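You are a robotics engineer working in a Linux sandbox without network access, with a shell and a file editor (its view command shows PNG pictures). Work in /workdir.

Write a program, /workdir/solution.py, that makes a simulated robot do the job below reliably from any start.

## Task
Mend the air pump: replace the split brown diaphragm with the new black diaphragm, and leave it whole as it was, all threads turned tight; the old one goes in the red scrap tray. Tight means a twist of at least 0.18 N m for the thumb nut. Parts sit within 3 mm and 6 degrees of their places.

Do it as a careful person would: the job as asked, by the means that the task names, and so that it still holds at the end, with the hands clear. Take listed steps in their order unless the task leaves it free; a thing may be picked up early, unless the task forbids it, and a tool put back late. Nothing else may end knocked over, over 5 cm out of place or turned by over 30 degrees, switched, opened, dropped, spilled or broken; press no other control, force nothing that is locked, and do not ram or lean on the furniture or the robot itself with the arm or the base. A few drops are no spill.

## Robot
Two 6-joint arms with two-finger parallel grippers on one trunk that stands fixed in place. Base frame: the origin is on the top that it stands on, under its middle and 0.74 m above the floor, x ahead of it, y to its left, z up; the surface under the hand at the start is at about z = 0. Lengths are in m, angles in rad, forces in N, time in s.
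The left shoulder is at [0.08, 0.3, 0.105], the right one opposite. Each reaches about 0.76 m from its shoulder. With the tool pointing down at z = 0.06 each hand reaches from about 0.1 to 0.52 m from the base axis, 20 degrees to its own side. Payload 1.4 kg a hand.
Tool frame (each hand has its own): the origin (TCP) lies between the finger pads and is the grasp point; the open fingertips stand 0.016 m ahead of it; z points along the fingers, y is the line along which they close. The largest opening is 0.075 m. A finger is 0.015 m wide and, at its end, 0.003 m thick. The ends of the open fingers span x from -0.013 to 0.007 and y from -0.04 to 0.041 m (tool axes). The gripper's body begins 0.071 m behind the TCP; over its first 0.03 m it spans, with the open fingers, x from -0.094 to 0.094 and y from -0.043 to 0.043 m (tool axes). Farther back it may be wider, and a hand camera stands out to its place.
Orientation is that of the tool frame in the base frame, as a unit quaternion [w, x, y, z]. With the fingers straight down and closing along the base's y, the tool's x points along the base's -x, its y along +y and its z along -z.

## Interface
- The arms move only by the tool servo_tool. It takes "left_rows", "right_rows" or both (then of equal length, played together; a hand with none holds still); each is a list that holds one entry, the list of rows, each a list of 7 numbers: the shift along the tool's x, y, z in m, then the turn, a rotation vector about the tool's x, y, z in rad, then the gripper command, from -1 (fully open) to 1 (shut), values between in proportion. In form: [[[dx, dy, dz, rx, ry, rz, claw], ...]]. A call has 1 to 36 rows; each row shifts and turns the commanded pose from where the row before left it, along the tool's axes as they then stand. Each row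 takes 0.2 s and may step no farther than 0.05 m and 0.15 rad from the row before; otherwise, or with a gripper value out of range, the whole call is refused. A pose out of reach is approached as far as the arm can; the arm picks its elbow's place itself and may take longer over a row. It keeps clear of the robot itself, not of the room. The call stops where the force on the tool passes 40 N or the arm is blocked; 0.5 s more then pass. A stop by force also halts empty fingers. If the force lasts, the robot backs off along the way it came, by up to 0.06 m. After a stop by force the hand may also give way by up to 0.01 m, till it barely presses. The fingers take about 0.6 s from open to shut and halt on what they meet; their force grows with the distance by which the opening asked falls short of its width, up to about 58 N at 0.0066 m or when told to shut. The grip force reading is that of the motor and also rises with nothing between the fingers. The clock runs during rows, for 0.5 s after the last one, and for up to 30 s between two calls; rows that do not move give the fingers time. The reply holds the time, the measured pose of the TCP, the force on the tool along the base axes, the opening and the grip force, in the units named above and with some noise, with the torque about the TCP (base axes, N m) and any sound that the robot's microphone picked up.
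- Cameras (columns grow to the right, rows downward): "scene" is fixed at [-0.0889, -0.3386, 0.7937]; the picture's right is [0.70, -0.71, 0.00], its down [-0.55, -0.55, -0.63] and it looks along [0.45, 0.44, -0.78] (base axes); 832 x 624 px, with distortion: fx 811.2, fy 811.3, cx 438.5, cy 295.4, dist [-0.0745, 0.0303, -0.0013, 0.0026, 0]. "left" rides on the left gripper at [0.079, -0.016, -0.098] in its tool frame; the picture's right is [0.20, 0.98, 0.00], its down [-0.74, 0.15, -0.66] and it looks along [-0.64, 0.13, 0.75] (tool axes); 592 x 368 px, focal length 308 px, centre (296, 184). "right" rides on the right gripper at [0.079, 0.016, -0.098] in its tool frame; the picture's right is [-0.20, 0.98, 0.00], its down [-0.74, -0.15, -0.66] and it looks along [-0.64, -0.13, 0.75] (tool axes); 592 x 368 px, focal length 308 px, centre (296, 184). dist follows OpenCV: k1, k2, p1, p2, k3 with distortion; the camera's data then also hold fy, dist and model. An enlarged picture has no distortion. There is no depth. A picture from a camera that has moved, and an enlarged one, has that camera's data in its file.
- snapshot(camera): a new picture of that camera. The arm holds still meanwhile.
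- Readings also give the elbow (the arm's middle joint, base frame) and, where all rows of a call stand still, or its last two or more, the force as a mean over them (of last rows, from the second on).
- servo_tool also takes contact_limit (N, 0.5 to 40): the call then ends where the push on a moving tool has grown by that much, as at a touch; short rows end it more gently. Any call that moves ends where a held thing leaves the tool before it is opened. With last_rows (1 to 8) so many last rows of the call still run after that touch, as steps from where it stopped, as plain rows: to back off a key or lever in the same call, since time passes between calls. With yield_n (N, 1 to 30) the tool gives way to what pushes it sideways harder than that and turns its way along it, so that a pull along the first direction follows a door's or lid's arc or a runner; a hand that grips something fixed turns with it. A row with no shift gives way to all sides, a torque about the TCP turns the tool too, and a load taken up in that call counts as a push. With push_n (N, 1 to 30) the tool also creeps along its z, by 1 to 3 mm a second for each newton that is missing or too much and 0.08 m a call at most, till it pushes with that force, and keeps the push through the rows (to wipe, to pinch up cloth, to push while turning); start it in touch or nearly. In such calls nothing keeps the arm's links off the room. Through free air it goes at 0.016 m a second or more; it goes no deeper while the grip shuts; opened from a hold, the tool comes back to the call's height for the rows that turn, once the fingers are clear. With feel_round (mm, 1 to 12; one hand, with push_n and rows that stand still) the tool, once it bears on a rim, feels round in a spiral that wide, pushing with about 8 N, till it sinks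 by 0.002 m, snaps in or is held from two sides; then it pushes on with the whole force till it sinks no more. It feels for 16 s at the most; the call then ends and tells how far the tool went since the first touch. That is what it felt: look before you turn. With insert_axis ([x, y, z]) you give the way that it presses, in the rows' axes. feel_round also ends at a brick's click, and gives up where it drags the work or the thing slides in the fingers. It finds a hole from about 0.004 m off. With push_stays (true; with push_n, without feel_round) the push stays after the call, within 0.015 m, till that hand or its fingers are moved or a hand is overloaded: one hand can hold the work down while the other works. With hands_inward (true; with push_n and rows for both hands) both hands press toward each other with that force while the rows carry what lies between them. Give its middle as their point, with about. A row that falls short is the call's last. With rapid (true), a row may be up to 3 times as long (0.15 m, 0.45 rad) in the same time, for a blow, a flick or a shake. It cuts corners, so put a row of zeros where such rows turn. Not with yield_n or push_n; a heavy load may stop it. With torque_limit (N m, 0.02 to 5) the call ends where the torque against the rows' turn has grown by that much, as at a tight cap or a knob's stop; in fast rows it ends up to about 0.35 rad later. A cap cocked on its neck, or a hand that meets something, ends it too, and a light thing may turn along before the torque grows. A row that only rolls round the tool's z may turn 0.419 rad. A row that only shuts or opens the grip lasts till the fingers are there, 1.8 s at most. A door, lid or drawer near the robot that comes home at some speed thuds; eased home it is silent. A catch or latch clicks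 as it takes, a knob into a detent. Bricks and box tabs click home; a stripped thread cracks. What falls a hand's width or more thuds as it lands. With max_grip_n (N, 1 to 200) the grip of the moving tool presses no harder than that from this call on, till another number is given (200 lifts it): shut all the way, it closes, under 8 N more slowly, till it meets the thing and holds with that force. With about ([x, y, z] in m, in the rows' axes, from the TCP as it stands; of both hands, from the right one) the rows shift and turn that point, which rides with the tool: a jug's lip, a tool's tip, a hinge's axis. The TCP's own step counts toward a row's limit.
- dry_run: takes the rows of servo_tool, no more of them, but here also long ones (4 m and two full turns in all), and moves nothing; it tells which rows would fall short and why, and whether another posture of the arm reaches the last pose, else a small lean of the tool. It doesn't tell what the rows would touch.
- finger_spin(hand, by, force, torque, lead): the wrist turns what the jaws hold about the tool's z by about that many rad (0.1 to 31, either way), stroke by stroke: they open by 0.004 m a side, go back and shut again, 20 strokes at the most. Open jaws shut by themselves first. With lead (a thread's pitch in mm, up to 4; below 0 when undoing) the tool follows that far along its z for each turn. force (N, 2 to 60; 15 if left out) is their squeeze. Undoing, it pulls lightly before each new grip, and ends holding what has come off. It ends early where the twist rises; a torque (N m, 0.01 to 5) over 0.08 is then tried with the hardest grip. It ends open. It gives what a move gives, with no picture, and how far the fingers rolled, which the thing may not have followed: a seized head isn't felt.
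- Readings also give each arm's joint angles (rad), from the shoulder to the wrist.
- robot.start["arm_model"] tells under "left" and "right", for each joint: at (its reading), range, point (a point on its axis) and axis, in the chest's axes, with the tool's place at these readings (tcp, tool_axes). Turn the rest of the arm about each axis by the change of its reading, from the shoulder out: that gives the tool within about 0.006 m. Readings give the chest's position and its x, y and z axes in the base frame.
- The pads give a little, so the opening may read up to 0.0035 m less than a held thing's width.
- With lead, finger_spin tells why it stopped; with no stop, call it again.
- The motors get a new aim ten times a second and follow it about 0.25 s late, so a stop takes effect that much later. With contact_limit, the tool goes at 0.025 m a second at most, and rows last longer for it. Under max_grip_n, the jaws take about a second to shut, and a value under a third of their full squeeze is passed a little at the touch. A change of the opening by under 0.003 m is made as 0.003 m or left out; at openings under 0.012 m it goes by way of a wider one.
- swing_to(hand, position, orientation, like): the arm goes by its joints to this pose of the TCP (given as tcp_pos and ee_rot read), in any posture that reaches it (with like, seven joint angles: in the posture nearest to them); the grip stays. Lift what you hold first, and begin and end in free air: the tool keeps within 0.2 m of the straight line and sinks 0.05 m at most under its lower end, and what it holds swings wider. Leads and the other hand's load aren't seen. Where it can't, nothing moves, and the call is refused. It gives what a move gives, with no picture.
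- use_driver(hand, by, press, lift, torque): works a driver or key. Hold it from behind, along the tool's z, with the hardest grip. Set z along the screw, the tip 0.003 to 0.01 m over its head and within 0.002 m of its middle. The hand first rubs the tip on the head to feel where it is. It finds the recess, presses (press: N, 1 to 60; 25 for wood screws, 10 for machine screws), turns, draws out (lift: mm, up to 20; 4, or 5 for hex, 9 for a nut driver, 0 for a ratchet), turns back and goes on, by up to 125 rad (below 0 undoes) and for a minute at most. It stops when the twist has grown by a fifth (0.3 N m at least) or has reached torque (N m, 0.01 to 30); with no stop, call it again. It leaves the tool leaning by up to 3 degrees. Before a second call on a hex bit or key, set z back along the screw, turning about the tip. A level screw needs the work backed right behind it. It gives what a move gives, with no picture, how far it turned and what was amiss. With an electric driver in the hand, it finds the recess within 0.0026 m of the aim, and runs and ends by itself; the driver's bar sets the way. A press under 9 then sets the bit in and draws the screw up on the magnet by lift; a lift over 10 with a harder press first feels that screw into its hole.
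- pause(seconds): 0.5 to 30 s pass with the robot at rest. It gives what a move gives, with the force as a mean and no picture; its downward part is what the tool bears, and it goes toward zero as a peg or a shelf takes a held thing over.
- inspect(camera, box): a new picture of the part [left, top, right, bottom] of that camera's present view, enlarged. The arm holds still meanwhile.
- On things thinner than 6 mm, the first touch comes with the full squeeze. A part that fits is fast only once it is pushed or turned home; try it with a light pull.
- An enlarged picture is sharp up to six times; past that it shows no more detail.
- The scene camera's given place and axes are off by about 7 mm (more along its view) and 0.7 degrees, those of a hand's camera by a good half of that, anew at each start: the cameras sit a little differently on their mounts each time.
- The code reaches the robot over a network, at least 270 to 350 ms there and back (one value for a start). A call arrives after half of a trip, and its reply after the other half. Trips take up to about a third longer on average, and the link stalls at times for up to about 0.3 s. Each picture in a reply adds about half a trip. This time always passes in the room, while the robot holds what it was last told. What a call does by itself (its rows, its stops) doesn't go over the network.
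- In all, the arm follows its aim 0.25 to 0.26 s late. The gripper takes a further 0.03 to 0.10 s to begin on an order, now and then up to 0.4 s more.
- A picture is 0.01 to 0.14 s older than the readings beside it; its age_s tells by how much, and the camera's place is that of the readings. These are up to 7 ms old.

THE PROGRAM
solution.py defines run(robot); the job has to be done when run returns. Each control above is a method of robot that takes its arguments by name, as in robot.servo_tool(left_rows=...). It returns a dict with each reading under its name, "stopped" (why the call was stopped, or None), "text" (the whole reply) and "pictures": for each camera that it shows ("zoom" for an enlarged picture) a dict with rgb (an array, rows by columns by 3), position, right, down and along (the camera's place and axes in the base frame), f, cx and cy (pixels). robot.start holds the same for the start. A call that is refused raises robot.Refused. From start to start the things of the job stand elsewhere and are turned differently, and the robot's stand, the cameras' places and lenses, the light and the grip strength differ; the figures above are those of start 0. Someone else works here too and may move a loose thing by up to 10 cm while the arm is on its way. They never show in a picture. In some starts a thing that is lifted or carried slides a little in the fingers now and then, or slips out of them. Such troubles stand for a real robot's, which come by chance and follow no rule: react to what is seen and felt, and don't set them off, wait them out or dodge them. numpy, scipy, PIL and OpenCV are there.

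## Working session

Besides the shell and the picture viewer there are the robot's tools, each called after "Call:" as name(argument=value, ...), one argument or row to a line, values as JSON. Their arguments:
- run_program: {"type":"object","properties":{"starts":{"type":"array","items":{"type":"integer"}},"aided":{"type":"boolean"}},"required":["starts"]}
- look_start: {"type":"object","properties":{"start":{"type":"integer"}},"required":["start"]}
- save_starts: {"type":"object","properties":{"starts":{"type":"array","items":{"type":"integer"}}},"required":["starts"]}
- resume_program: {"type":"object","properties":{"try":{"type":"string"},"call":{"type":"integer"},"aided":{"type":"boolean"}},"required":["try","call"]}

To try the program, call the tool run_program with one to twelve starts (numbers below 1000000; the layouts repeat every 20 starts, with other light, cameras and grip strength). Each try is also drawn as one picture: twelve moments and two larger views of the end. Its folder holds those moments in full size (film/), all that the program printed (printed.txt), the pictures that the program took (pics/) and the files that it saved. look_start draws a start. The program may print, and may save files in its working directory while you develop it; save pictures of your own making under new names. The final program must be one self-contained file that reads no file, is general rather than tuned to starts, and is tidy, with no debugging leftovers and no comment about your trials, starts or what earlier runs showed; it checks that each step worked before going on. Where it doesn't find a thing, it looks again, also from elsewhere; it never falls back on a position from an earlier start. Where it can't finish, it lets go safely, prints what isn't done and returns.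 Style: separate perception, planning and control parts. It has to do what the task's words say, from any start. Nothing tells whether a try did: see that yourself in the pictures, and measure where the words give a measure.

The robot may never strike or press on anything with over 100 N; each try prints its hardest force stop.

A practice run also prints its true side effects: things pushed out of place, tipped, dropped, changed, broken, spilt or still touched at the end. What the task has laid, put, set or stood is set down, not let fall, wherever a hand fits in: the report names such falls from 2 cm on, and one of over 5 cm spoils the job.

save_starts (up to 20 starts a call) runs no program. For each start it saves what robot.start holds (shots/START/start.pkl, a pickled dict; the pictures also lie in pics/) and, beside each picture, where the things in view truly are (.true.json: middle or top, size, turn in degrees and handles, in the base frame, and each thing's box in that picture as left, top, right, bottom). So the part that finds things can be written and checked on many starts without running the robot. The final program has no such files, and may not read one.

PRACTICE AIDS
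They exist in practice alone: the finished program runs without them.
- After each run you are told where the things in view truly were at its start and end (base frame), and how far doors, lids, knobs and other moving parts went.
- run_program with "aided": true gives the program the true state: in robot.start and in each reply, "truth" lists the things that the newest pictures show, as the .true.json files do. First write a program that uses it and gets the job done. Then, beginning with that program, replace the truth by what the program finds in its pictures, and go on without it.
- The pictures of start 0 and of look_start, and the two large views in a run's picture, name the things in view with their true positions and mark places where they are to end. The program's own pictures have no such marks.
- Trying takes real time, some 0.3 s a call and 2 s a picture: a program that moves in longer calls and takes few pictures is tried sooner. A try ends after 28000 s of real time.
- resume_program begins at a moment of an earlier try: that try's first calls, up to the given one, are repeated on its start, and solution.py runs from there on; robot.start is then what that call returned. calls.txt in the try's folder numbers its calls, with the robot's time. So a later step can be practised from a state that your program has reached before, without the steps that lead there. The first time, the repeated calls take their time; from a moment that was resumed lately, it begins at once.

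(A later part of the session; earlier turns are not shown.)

View /workdir/v/m0.png

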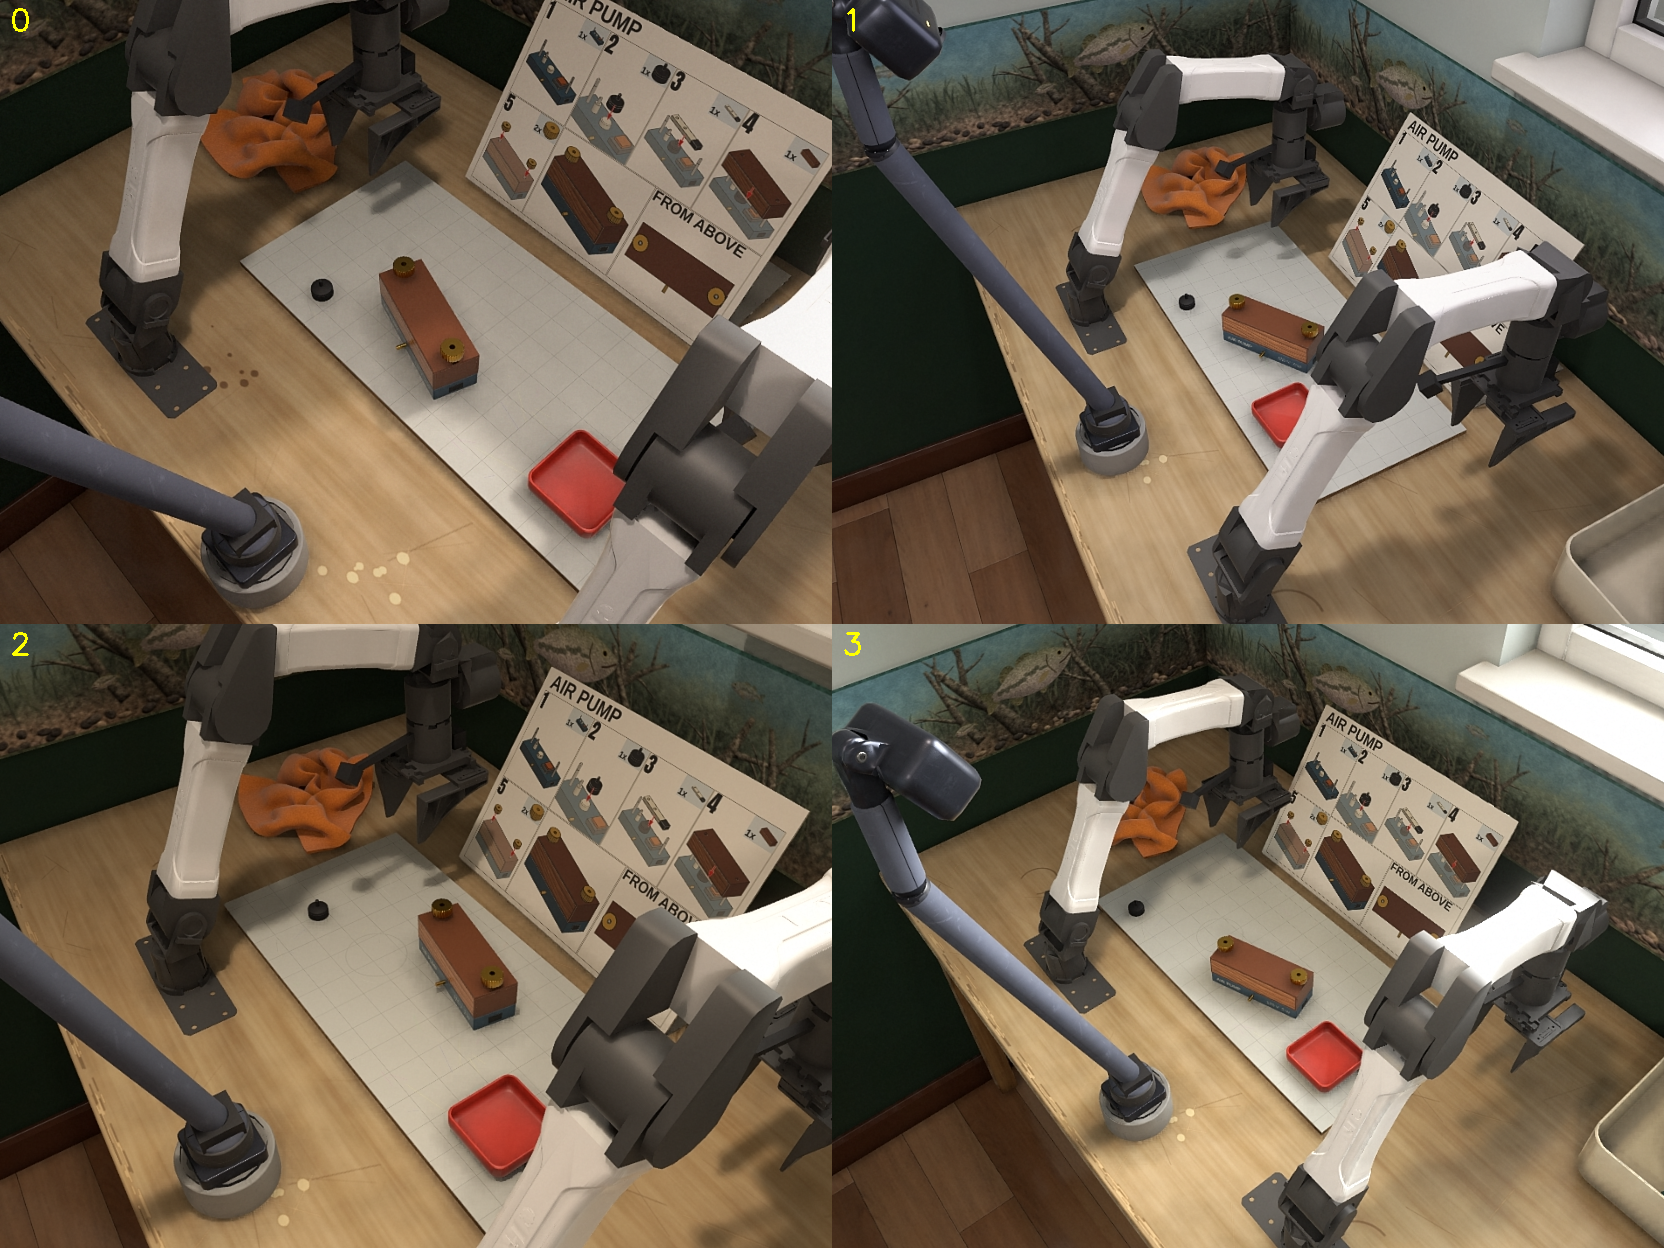

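View /workdir/v/m1.png

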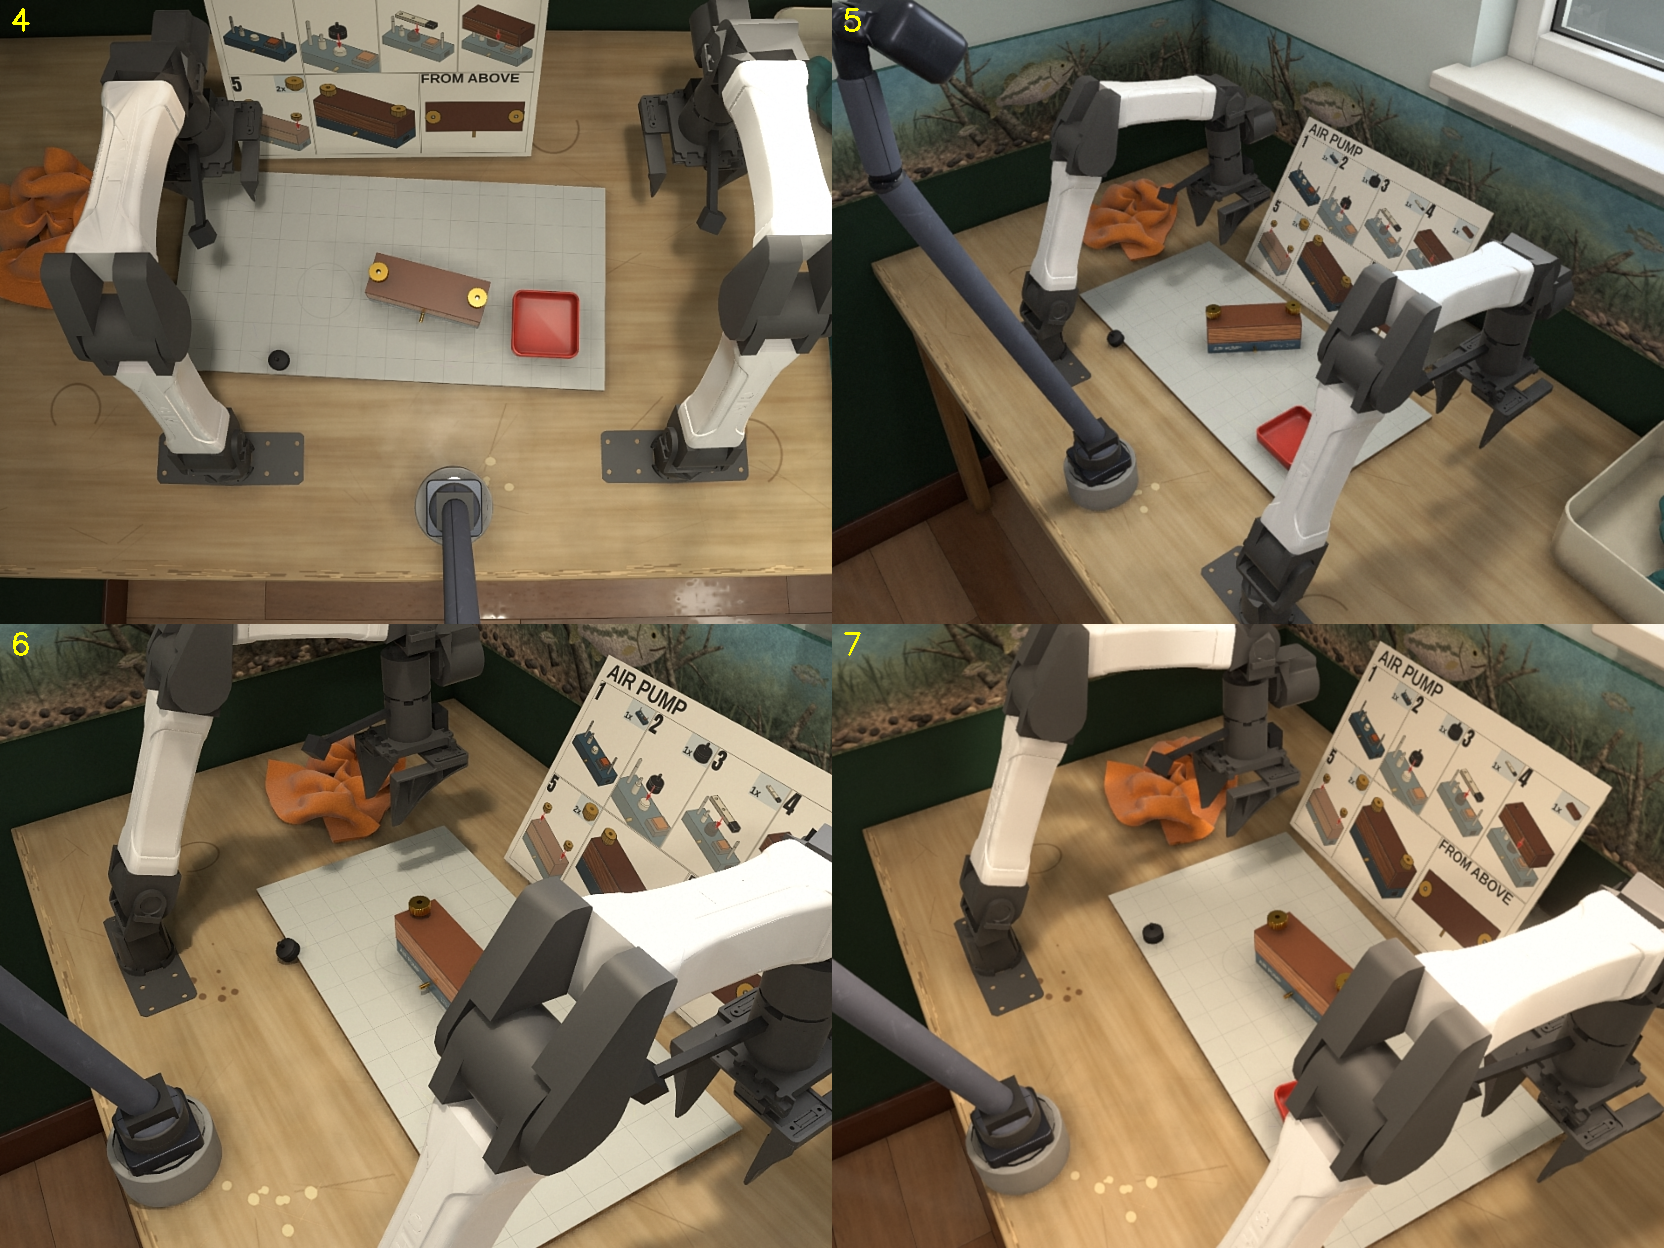

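View /workdir/v/m2.png

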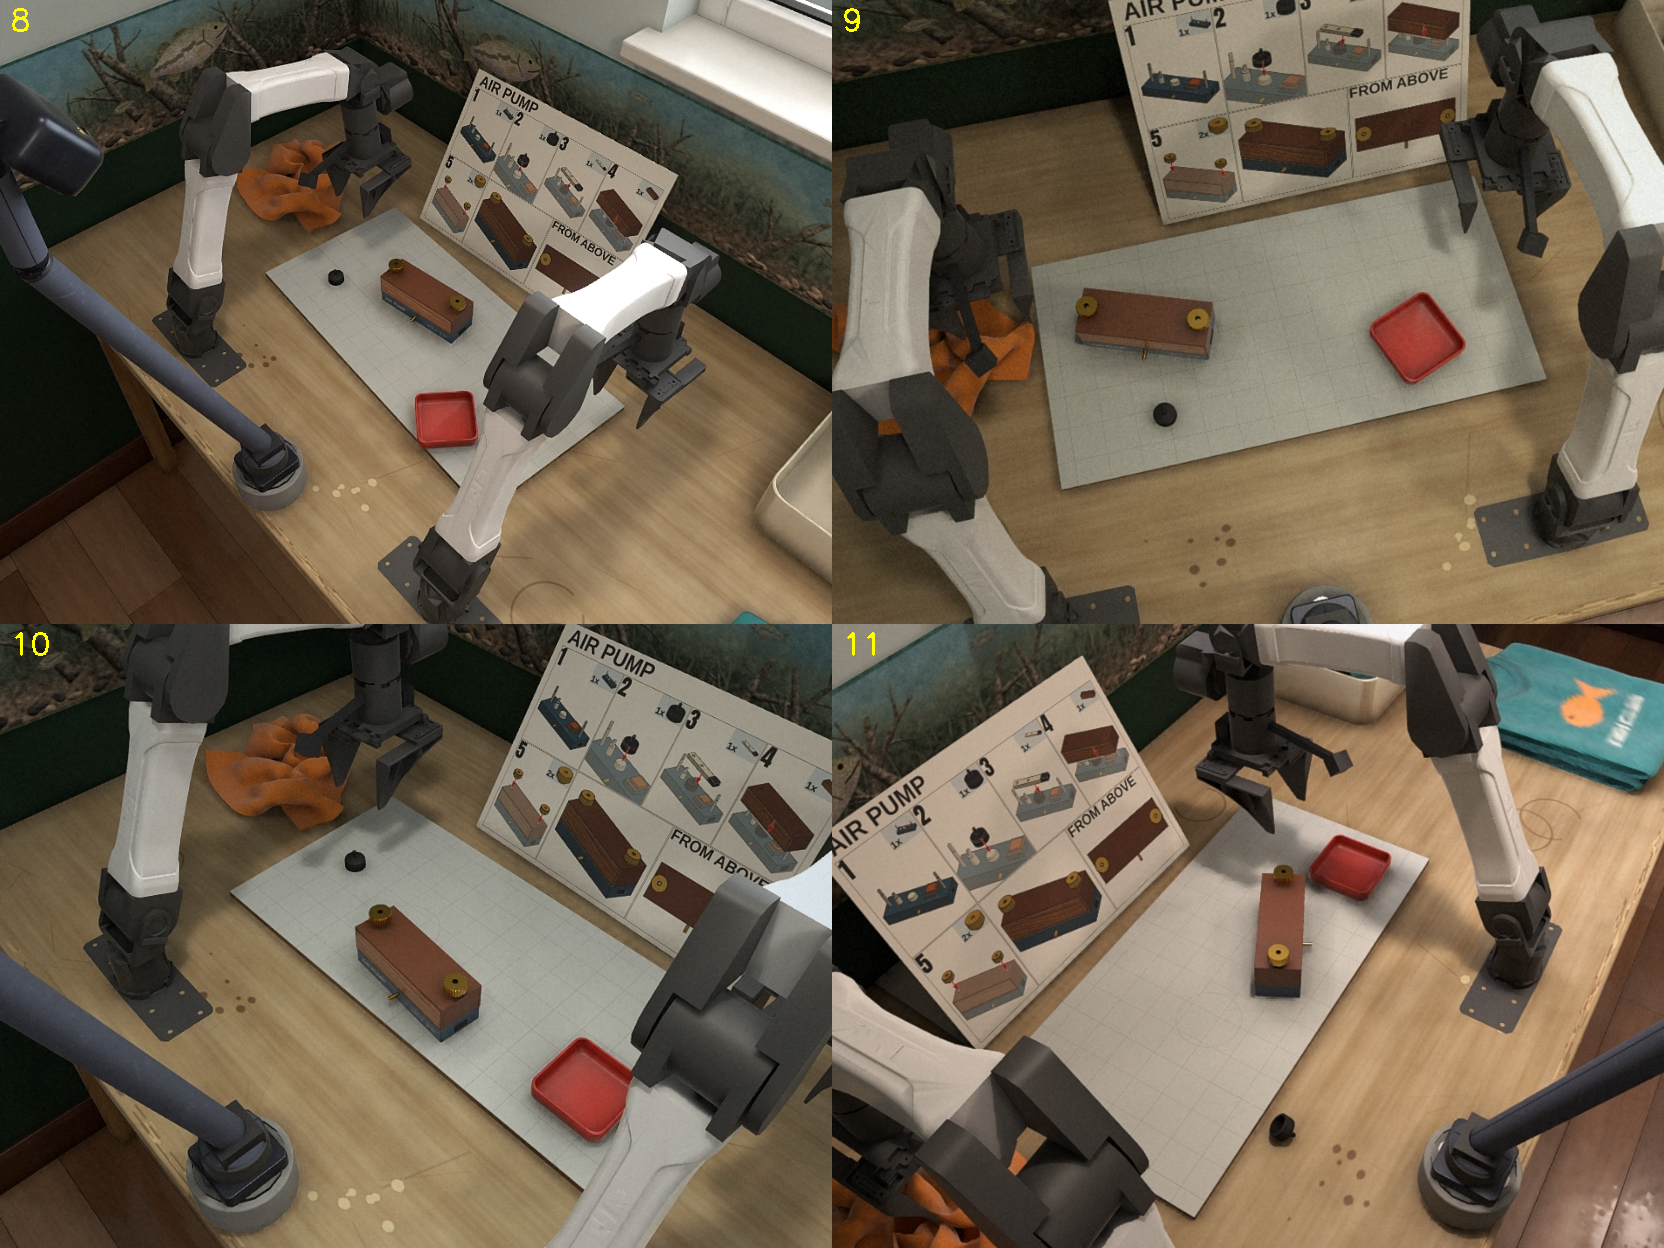

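View /workdir/v/m3.png

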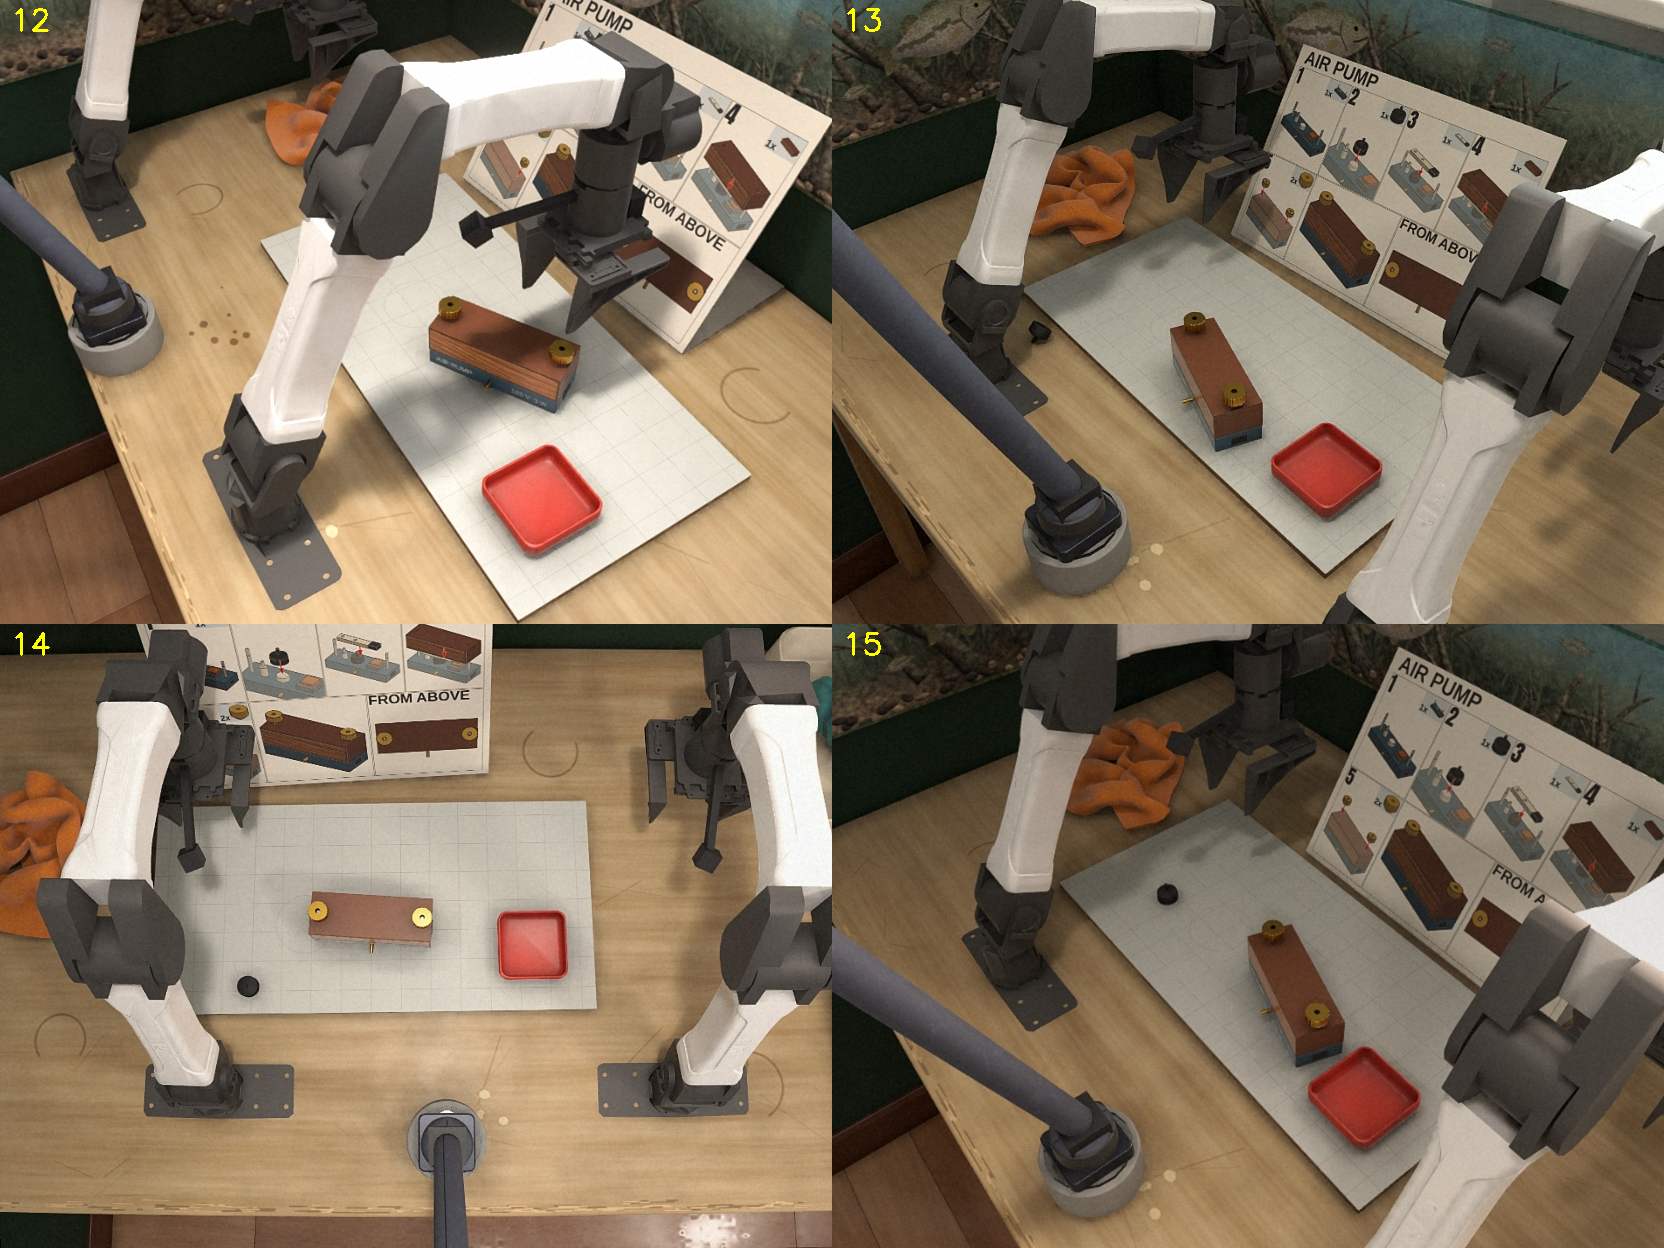

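View /workdir/v/m4.png

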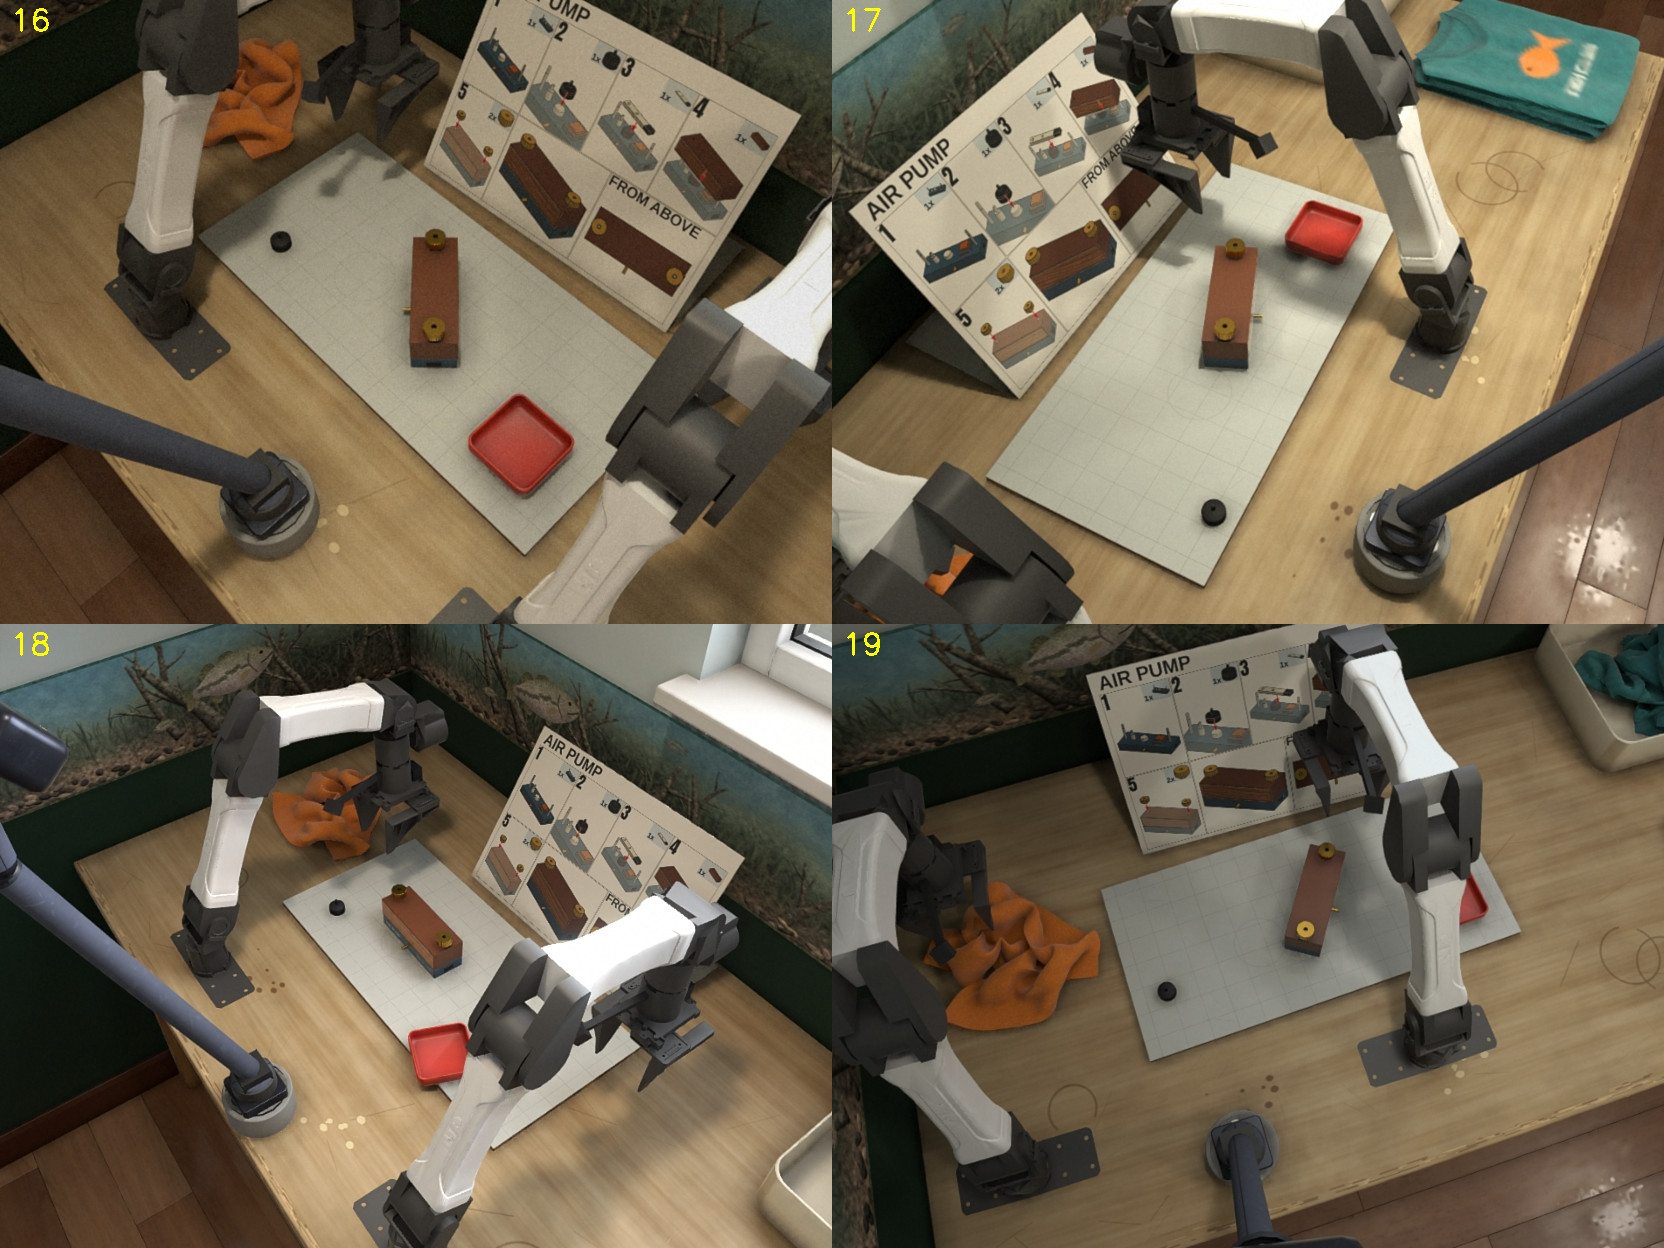

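```bash
cd /workdir; cat > solution.py <<'E'
import numpy as np, cv2
def run(robot):
    for i,b in enumerate([[230,0,380,80],[370,0,520,80],[290,0,400,80],[230,70,420,160],[350,240,500,350],[240,330,320,390]]):
        r=robot.inspect(camera='scene',box=b)
        p=r['pictures']['zoom']
        print(r['text'])
        print({k:(v if k!='rgb' else v.shape) for k,v in p.items()})
    print([k for k in r])
    print(dir(robot))
    print(robot.start.get('truth'))
E
```

```text
(no output)
```

Call:
run_program(
  starts=[4],
  aided=true,
)

```text
start 4: the program ran to its end; ended at 3 s after 6 calls; force stops 0; side effects: none; picture: runs/002_start4/film.png
truly, at the start (base frame, m): air pump chassis middle [0.281, 0.032, 0.043], turned -105.0 degrees; air pump cover middle [0.281, 0.032, 0.049], turned -105.0 degrees; new black diaphragm middle [0.191, 0.235, 0.022], turned -74.0 degrees; thumb nut middle [0.298, 0.095, 0.075], turned -105.0 degrees; thumb nut middle [0.264, -0.032, 0.075], turned -105.0 degrees; scrap top [0.238, -0.127, 0.013], turned -93.0 degrees; grey project board middle [0.309, 0.085, 0.005], turned -93.0 degrees; red scrap tray middle [0.238, -0.127, 0.02], turned -93.0 degrees; air pump leaflet middle [0.583, 0.093, 0.133], turned -90.0 degrees; orange towel middle [0.389, 0.569, 0.022], its own corners [[0.479, 0.58, 0.003], [0.396, 0.669, 0.003], [0.305, 0.68, 0.022], [0.308, 0.441, 0.005]], 30% lying open; cream laundry basket middle [0.54, -0.635, 0.045], turned 90.0 degrees; teal t-shirt middle [0.544, -0.658, 0.046], its own corners (two of the hem, then the upper outer ends) [[0.662, -0.655, 0.007], [0.533, -0.676, 0.005], [0.63, -0.528, 0.006], [0.622, -0.722, 0.005]], the middle of its top edge [0.428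, -0.627, 0.007], 13% lying open
truly, at the end (base frame, m): air pump chassis middle [0.281, 0.032, 0.043], turned -105.0 degrees; air pump cover middle [0.281, 0.032, 0.049], turned -105.0 degrees; new black diaphragm middle [0.191, 0.235, 0.022], turned -74.0 degrees; thumb nut middle [0.298, 0.095, 0.075], turned -105.0 degrees; thumb nut middle [0.264, -0.032, 0.075], turned -105.0 degrees; scrap top [0.238, -0.127, 0.013], turned -93.0 degrees; grey project board middle [0.309, 0.085, 0.005], turned -93.0 degrees; red scrap tray middle [0.238, -0.127, 0.02], turned -93.0 degrees; air pump leaflet middle [0.583, 0.093, 0.133], turned -90.0 degrees; orange towel middle [0.389, 0.569, 0.022], its own corners [[0.479, 0.58, 0.003], [0.396, 0.669, 0.003], [0.305, 0.68, 0.022], [0.308, 0.441, 0.005]], 30% lying open; cream laundry basket middle [0.54, -0.635, 0.045], turned 90.0 degrees; teal t-shirt middle [0.544, -0.658, 0.046], its own corners (two of the hem, then the upper outer ends) [[0.662, -0.655, 0.007], [0.533, -0.676, 0.005], [0.63, -0.528, 0.006], [0.622, -0.722, 0.005]], the middle of its top edge [0.428, -0.627, 0.007], 13% lying open
opy__', '__delattr__', '__dict__', '__dir__', '__doc__', '__eq__', '__firstlineno__', '__format__', '__ge__', '__getattr__', '__getattribute__', '__getstate__', '__gt__', '__hash__', '__init__', '__init_subclass__', '__le__', '__lt__', '__module__', '__ne__', '__new__', '__reduce__', '__reduce_ex__', '__repr__', '__setattr__', '__sizeof__', '__static_attributes__', '__str__', '__subclasshook__', '__weakref__', '_answer', '_n', 'start']
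[{'name': 'air pump chassis', 'centre': [0.281, 0.032, 0.043], 'size': [0.156, 0.056, 0.067], 'yaw': -105.0, 'tilt': 0, 'foot_top_z': [0.009, 0.076]}, {'name': 'air pump cover', 'centre': [0.281, 0.032, 0.049], 'size': [0.156, 0.056, 0.036], 'yaw': -105.0, 'tilt': 0, 'foot_top_z': [0.031, 0.067]}, {'name': 'new black diaphragm', 'centre': [0.191, 0.235, 0.022], 'size': [0.028, 0.028, 0.026], 'yaw': -74.0, 'tilt': 0, 'foot_top_z': [0.009, 0.035]}, {'name': 'thumb nut', 'centre': [0.298, 0.095, 0.075], 'size': [0.026, 0.026, 0.016], 'yaw': -105.0, 'tilt': 0, 'foot_top_z': [0.067, 0.083]}, {'name': 'thumb nut', 'centre': [0.264, -0.032, 0.075], 'size': [0.026, 0.026, 0.016], 'yaw': -105.0, 'tilt': 0, 'foot_top_z': [0.067, 0.083]}, {'name': 'scrap', 'top': [0.238, -0.127, 0.013], 'size': [0.084, 0.084], 'yaw': -93.0}, {'name': 'grey project board', 'centre': [0.309, 0.085, 0.005], 'size': [0.6, 0.29, 0.009], 'yaw': -93.0, 'tilt': 0, 'foot_top_z': [0.0, 0.009]}, {'name': 'red scrap tray', 'centre': [0.238, -0.127, 0.02], 'size': [0.09, 0.09, 0.022], 'yaw': -93.0, 'tilt': 0, 'foot_top_z': [0.009, 0.031]}, {'name': 'air pump leaflet', 'centre': [0.583, 0.093, 0.133], 'size': [0.42, 0.193, 0.265], 'yaw': -90.0, 'tilt': 0, 'foot_top_z': [0.0, 0.265]}, {'name': 'orange towel', 'centre': [0.389, 0.569, 0.022], 'corners': [[0.279, 0.634, 0.005], [0.308, 0.441, 0.005], [0.484, 0.543, 0.034], [0.405, 0.696, 0.016]], 'top_z': 0.075, 'own_corners': [[0.479, 0.58, 0.003], [0.396, 0.669, 0.003], [0.305, 0.68, 0.022], [0.308, 0.441, 0.005]], 'lies_open': 0.3}, {'name': 'cream laundry basket', 'centre': [0.54, -0.635, 0.045], 'size': [0.36, 0.28, 0.09], 'yaw': 90.0, 'tilt': 0, 'foot_top_z': [0.0, 0.09]}, {'name': 'teal t-shirt', 'centre': [0.544, -0.658, 0.046], 'corners': [[0.431, -0.596,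 0.007], [0.481, -0.75, 0.047], [0.653, -0.725, 0.023], [0.61, -0.511, 0.011]], 'top_z': 0.132, 'own_corners': [[0.662, -0.655, 0.007], [0.533, -0.676, 0.005], [0.63, -0.528, 0.006], [0.622, -0.722, 0.005]], 'lies_open': 0.13, 'neck': [0.428, -0.627, 0.007]}]
```

```bash
cd /workdir; ls -R runs/002_start4; head -c 2500 runs/002_start4/printed.txt; cat runs/002_start4/calls.txt; cat > mg.py <<'E'
import sys,cv2,numpy as np
out=sys.argv[1]; cols=int(sys.argv[2]); sc=float(sys.argv[3]); fs=sys.argv[4:]
ims=[cv2.imread(f) for f in fs]
ims=[cv2.resize(i,None,fx=sc,fy=sc,interpolation=cv2.INTER_AREA if sc<1 else cv2.INTER_CUBIC) for i in ims]
h=max(i.shape[0] for i in ims); w=max(i.shape[1] for i in ims)
rows=(len(ims)+cols-1)//cols
M=np.zeros((rows*h,cols*w,3),np.uint8)
for k,(i,f) in enumerate(zip(ims,fs)):
    i=i.copy(); p=f.split('/'); cv2.putText(i,(p[1] if p[0]=='runs' else '')+' '+p[-1][:-4],(4,14),0,0.45,(0,255,255),1)
    M[k//cols*h:k//cols*h+i.shape[0],k%cols*w:k%cols*w+i.shape[1]]=i
cv2.imwrite(out,M)
E
python3 mg.py v/a.png 2 1 runs/002_start4/pics/*zoom*.png
```

```text
runs/002_start4:
calls.txt
film
film.png
pics
printed.txt
solution.py

runs/002_start4/film:
00_0s.png
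01_0s.png
02_0s.png
03_0s.png
04_0s.png
05_0s.png
06_3s.png
07_3s.png
08_3s.png
09_3s.png
10_3s.png
11_3s.png

runs/002_start4/pics:
000_left.json
000_left.png
000_right.json
000_right.png
000_scene.json
000_scene.png
001_zoom.json
001_zoom.png
002_zoom.json
002_zoom.png
003_zoom.json
003_zoom.png
004_zoom.json
004_zoom.png
005_zoom.json
005_zoom.png
006_zoom.json
006_zoom.png
5.41 times; it has an f, cx and cy of its own
{'position': array([0.0806, 0.021 , 0.9964]), 'right': array([-0.0151, -0.9999,  0.    ]), 'down': array([-0.9806,  0.0148, -0.1952]), 'along': array([ 0.1952, -0.003 , -0.9808]), 'f': 3929.9, 'cx': 1151.4, 'cy': 1712.6, 'age_s': 0.066, 'rgb': (627, 832, 3)}
5.48 times; it has an f, cx and cy of its own
{'position': array([0.0806, 0.021 , 0.9964]), 'right': array([-0.0151, -0.9999,  0.    ]), 'down': array([-0.9806,  0.0148, -0.1952]), 'along': array([ 0.1952, -0.003 , -0.9808]), 'f': 3982.6, 'cx': 381.9, 'cy': 1726.3, 'age_s': 0.099, 'rgb': (627, 832, 3)}
7.42 times; it has an f, cx and cy of its own
{'position': array([0.0806, 0.021 , 0.9964]), 'right': array([-0.0151, -0.9999,  0.    ]), 'down': array([-0.9806,  0.0148, -0.1952]), 'along': array([ 0.1952, -0.003 , -0.9808]), 'f': 5387.8, 'cx': 1120.9, 'cy': 2228.0, 'age_s': 0.055, 'rgb': (627, 832, 3)}
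4.31 times; it has an f, cx and cy of its own
{'position': array([0.0806, 0.021 , 0.9964]), 'right': array([-0.0151, -0.9999,  0.    ]), 'down': array([-0.9806,  0.0148, -0.1952]), 'along': array([ 0.1952, -0.003 , -0.9808]), 'f': 3128.5, 'cx': 912.0, 'cy': 1097.4, 'age_s': 0.042, 'rgb': (627, 832, 3)}
5.54 times; it has an f, cx and cy of its own
{'position': array([0.0806, 0.021 , 0.9964]), 'right': array([-0.0151, -0.9999,  0.    ]), 'down': array([-0.9806,  0.0148, -0.1952]), 'along': array([ 0.1952, -0.003 , -0.9808]), 'f': 4020.2, 'cx': 491.3, 'cy': 315.7, 'age_s': 0.041, 'rgb': (627, 832, 3)}
10.22 times; it has an f, cx and cy of its own
{'position': array([0.0806, 0.021 , 0.9964]), 'right': array([-0.0151, -0.9999,  0.    ]), 'down': array([-0.9806,  0.0148, -0.1952]), 'along': array([ 0.1952, -0.003 , -0.9808]), 'f': 7419.8, 'cx': 2047.3, 'cy': -351.6, 'age_s': 0.074, 'rgb': (627, 832, 3)}
['stopped', 'text', '10.22 times; it has an f, cx and cy of its own', 'truth', 'pictures']
['Refused', '__class__', '__copy__', '__deepcopy__', '__delattr__', '__dict__', '__dir__', '__doc__', '__eq__', '__firstlineno__', '__format__', '__ge__', '__getattr__', '__getattribute__', '__getstate__', '__gt__', '__hash__', '__init__', '__init_subclass__', '__le__', '__lt__', '__module__', '__ne__', '__new__', '__reduce__', '__reduce_ex__', '__repr__', '__setattr__', '__sizeof__', '__static_attributes__', '__str__', '__subclasshook__', '__weakref__', '_answer', '_n', 'start']
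[{'name': 'air pump chassis', 'centre': [0.281, 0.032, 0.043], 'size': [0.156, 0.056, 0.067], 'ya1 0.2 s inspect
2 0.7 s inspect
3 1.2 s inspect
4 1.7 s inspect
5 2.3 s inspect
6 2.8 s inspect
```

View /workdir/v/a.png

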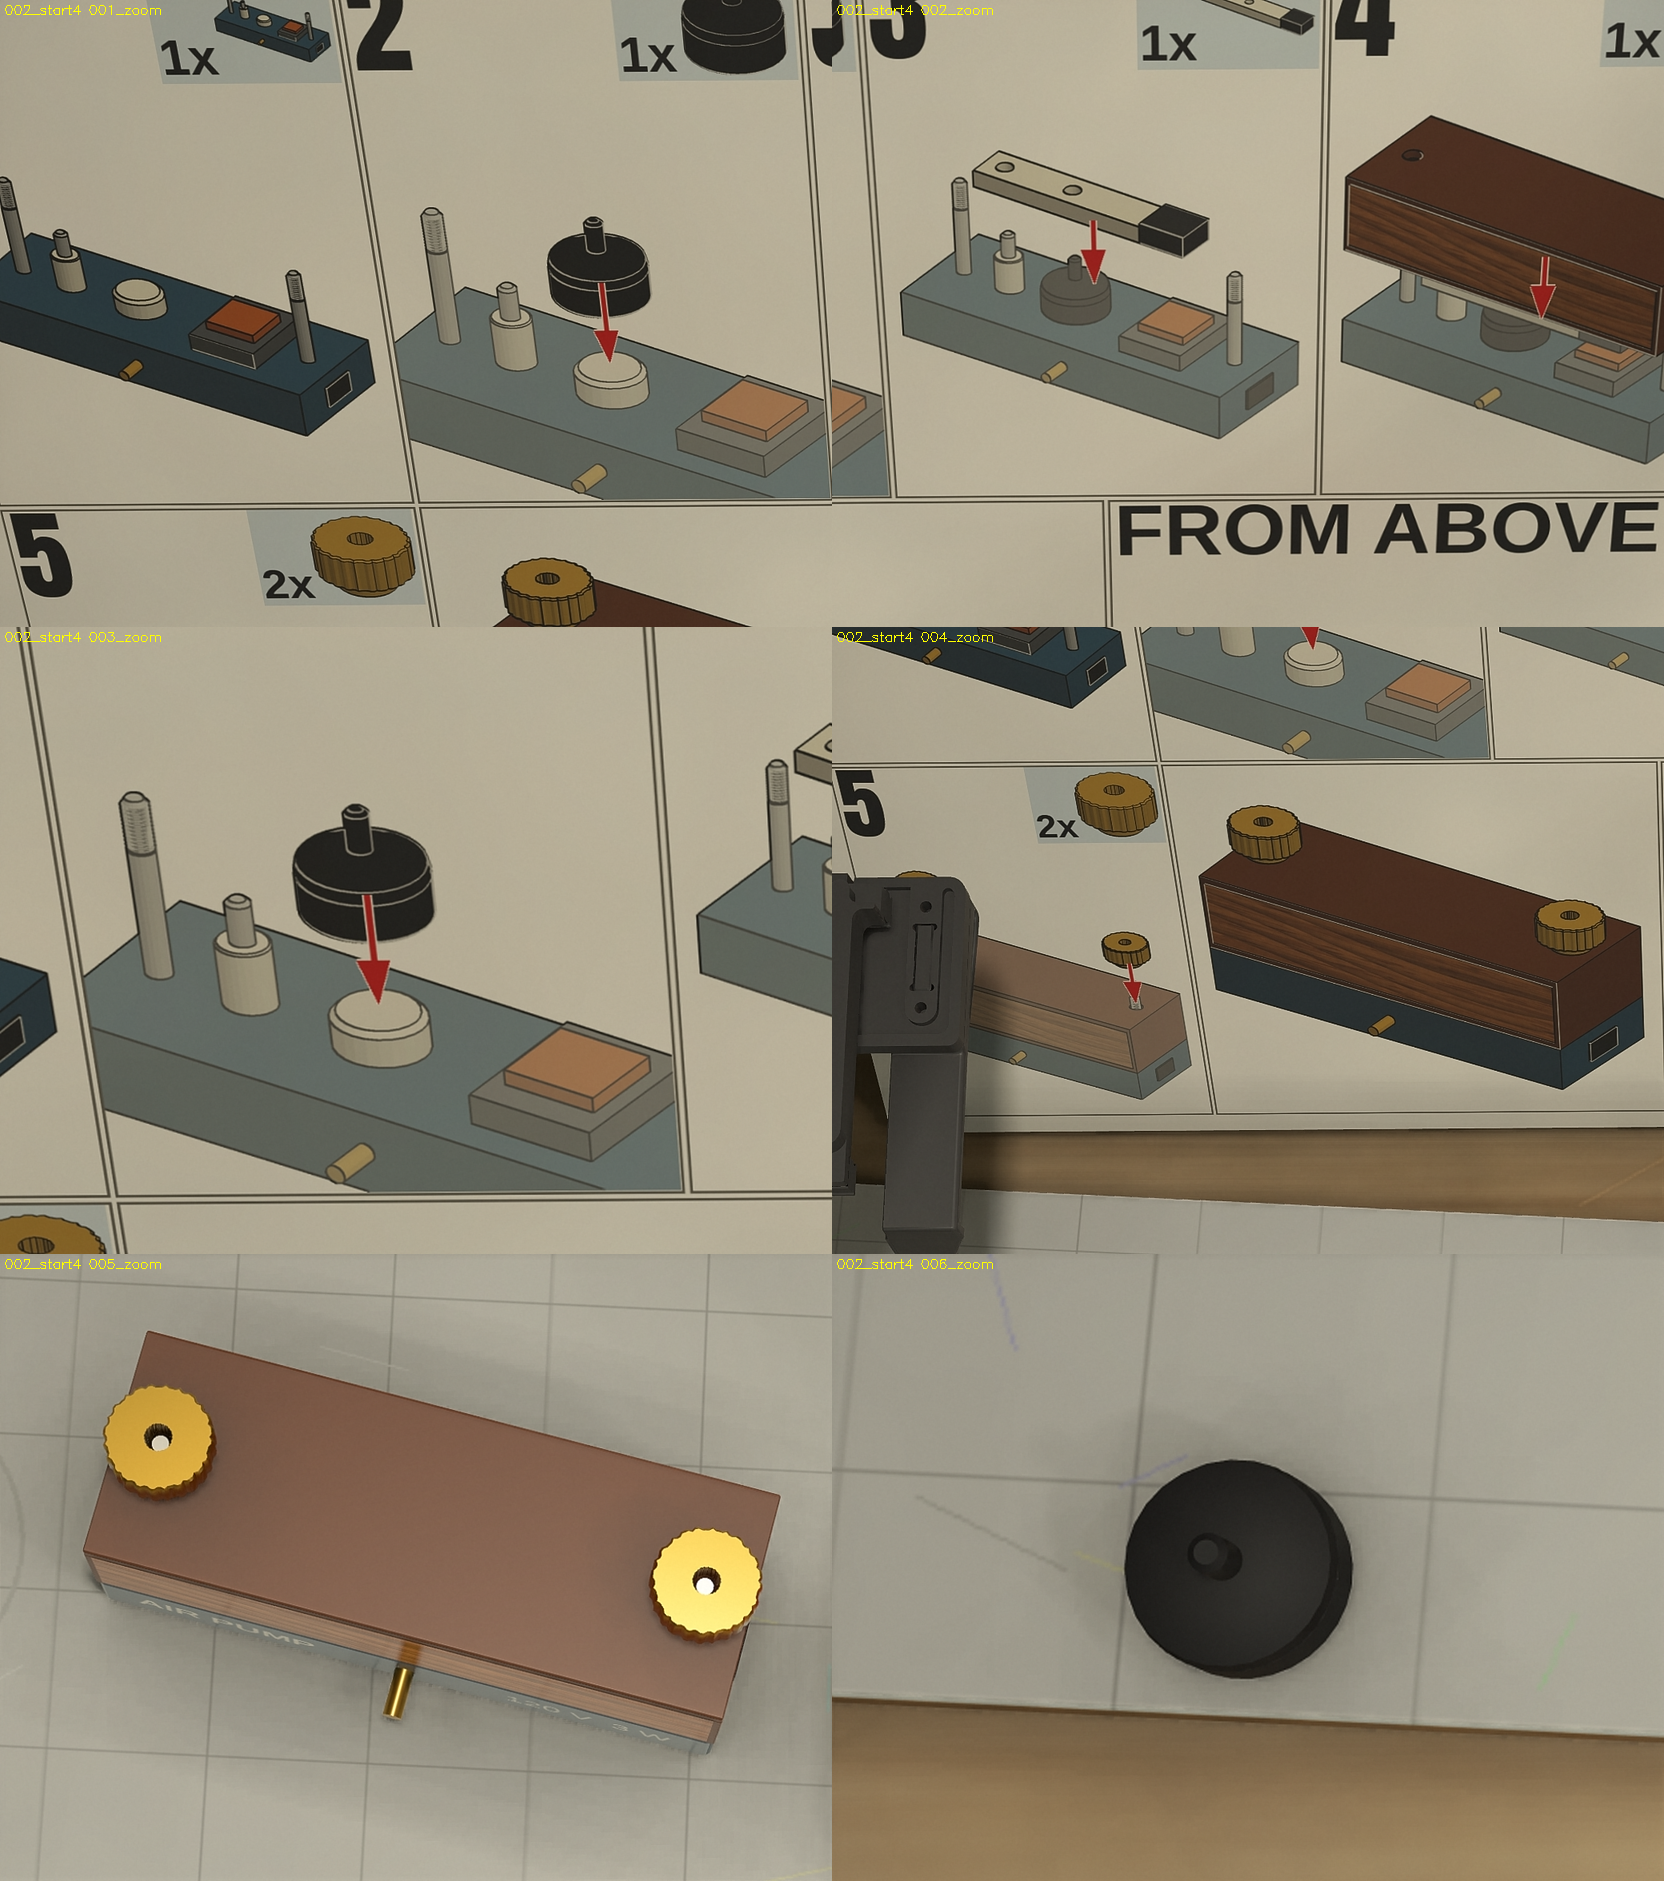

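```bash
cd /workdir
cat > solution.py <<'E'
import numpy as np, cv2, time
from scipy.spatial.transform import Rotation as Ro
def pose(r,h):
    q=r[h+'_ee_rot']; return np.array(r[h+'_tcp_pos']), Ro.from_quat([q[1],q[2],q[3],q[0]])
def run(robot):
    r=robot.start
    def sv(rows,tag='',**k):
        t=time.time()
        r=robot.servo_tool(left_rows=[[list(map(float,x)) for x in rows]],**k)
        p,R=pose(r,'left')
        print(tag,r['time'],p,np.round((R*Ro.from_quat([0,1,0,0]).inv()).as_rotvec(degrees=True),2),r['left_ft_force'],r['left_finger_gap'],list(r['pictures']),round(time.time()-t,2),r['stopped'])
        return r
    r=sv([[0,0,0,0,0,0,-1]],'zero'); print(r['text'])
    r=sv([[0,0,0,0,0,0,-1]],'zero')
    r=sv([[0,0,-0.03,0,0,0,-1]]*2,'up 60')
    r=sv([[0,0,0,0,0,0,-1]],'zero')
    r=sv([[0.025,-0.04,0,0,0,0,-1]]*4,'x-100 y-160')
    r=sv([[0,0,0,0,0,0,-1]],'zero')
    for ax in range(3):
        for sg in (1,-1):
            for i in range(5):
                row=[0,0,0,0,0,0,-1]; row[ax]=sg*0.001
                r=sv([row],f'ax{ax} {sg}')
    print(r['text'])
    r=robot.pause(seconds=1); print(r['text'])
    r=robot.dry_run(left_rows=[[[-0.4,0,0,0,0,0,-1]]]); print(r['text'])
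    r=robot.snapshot(camera='left'); print(r['text'], {k:v for k,v in r['pictures']['left'].items() if k!='rgb'})
E
```

```text
(no output)
```

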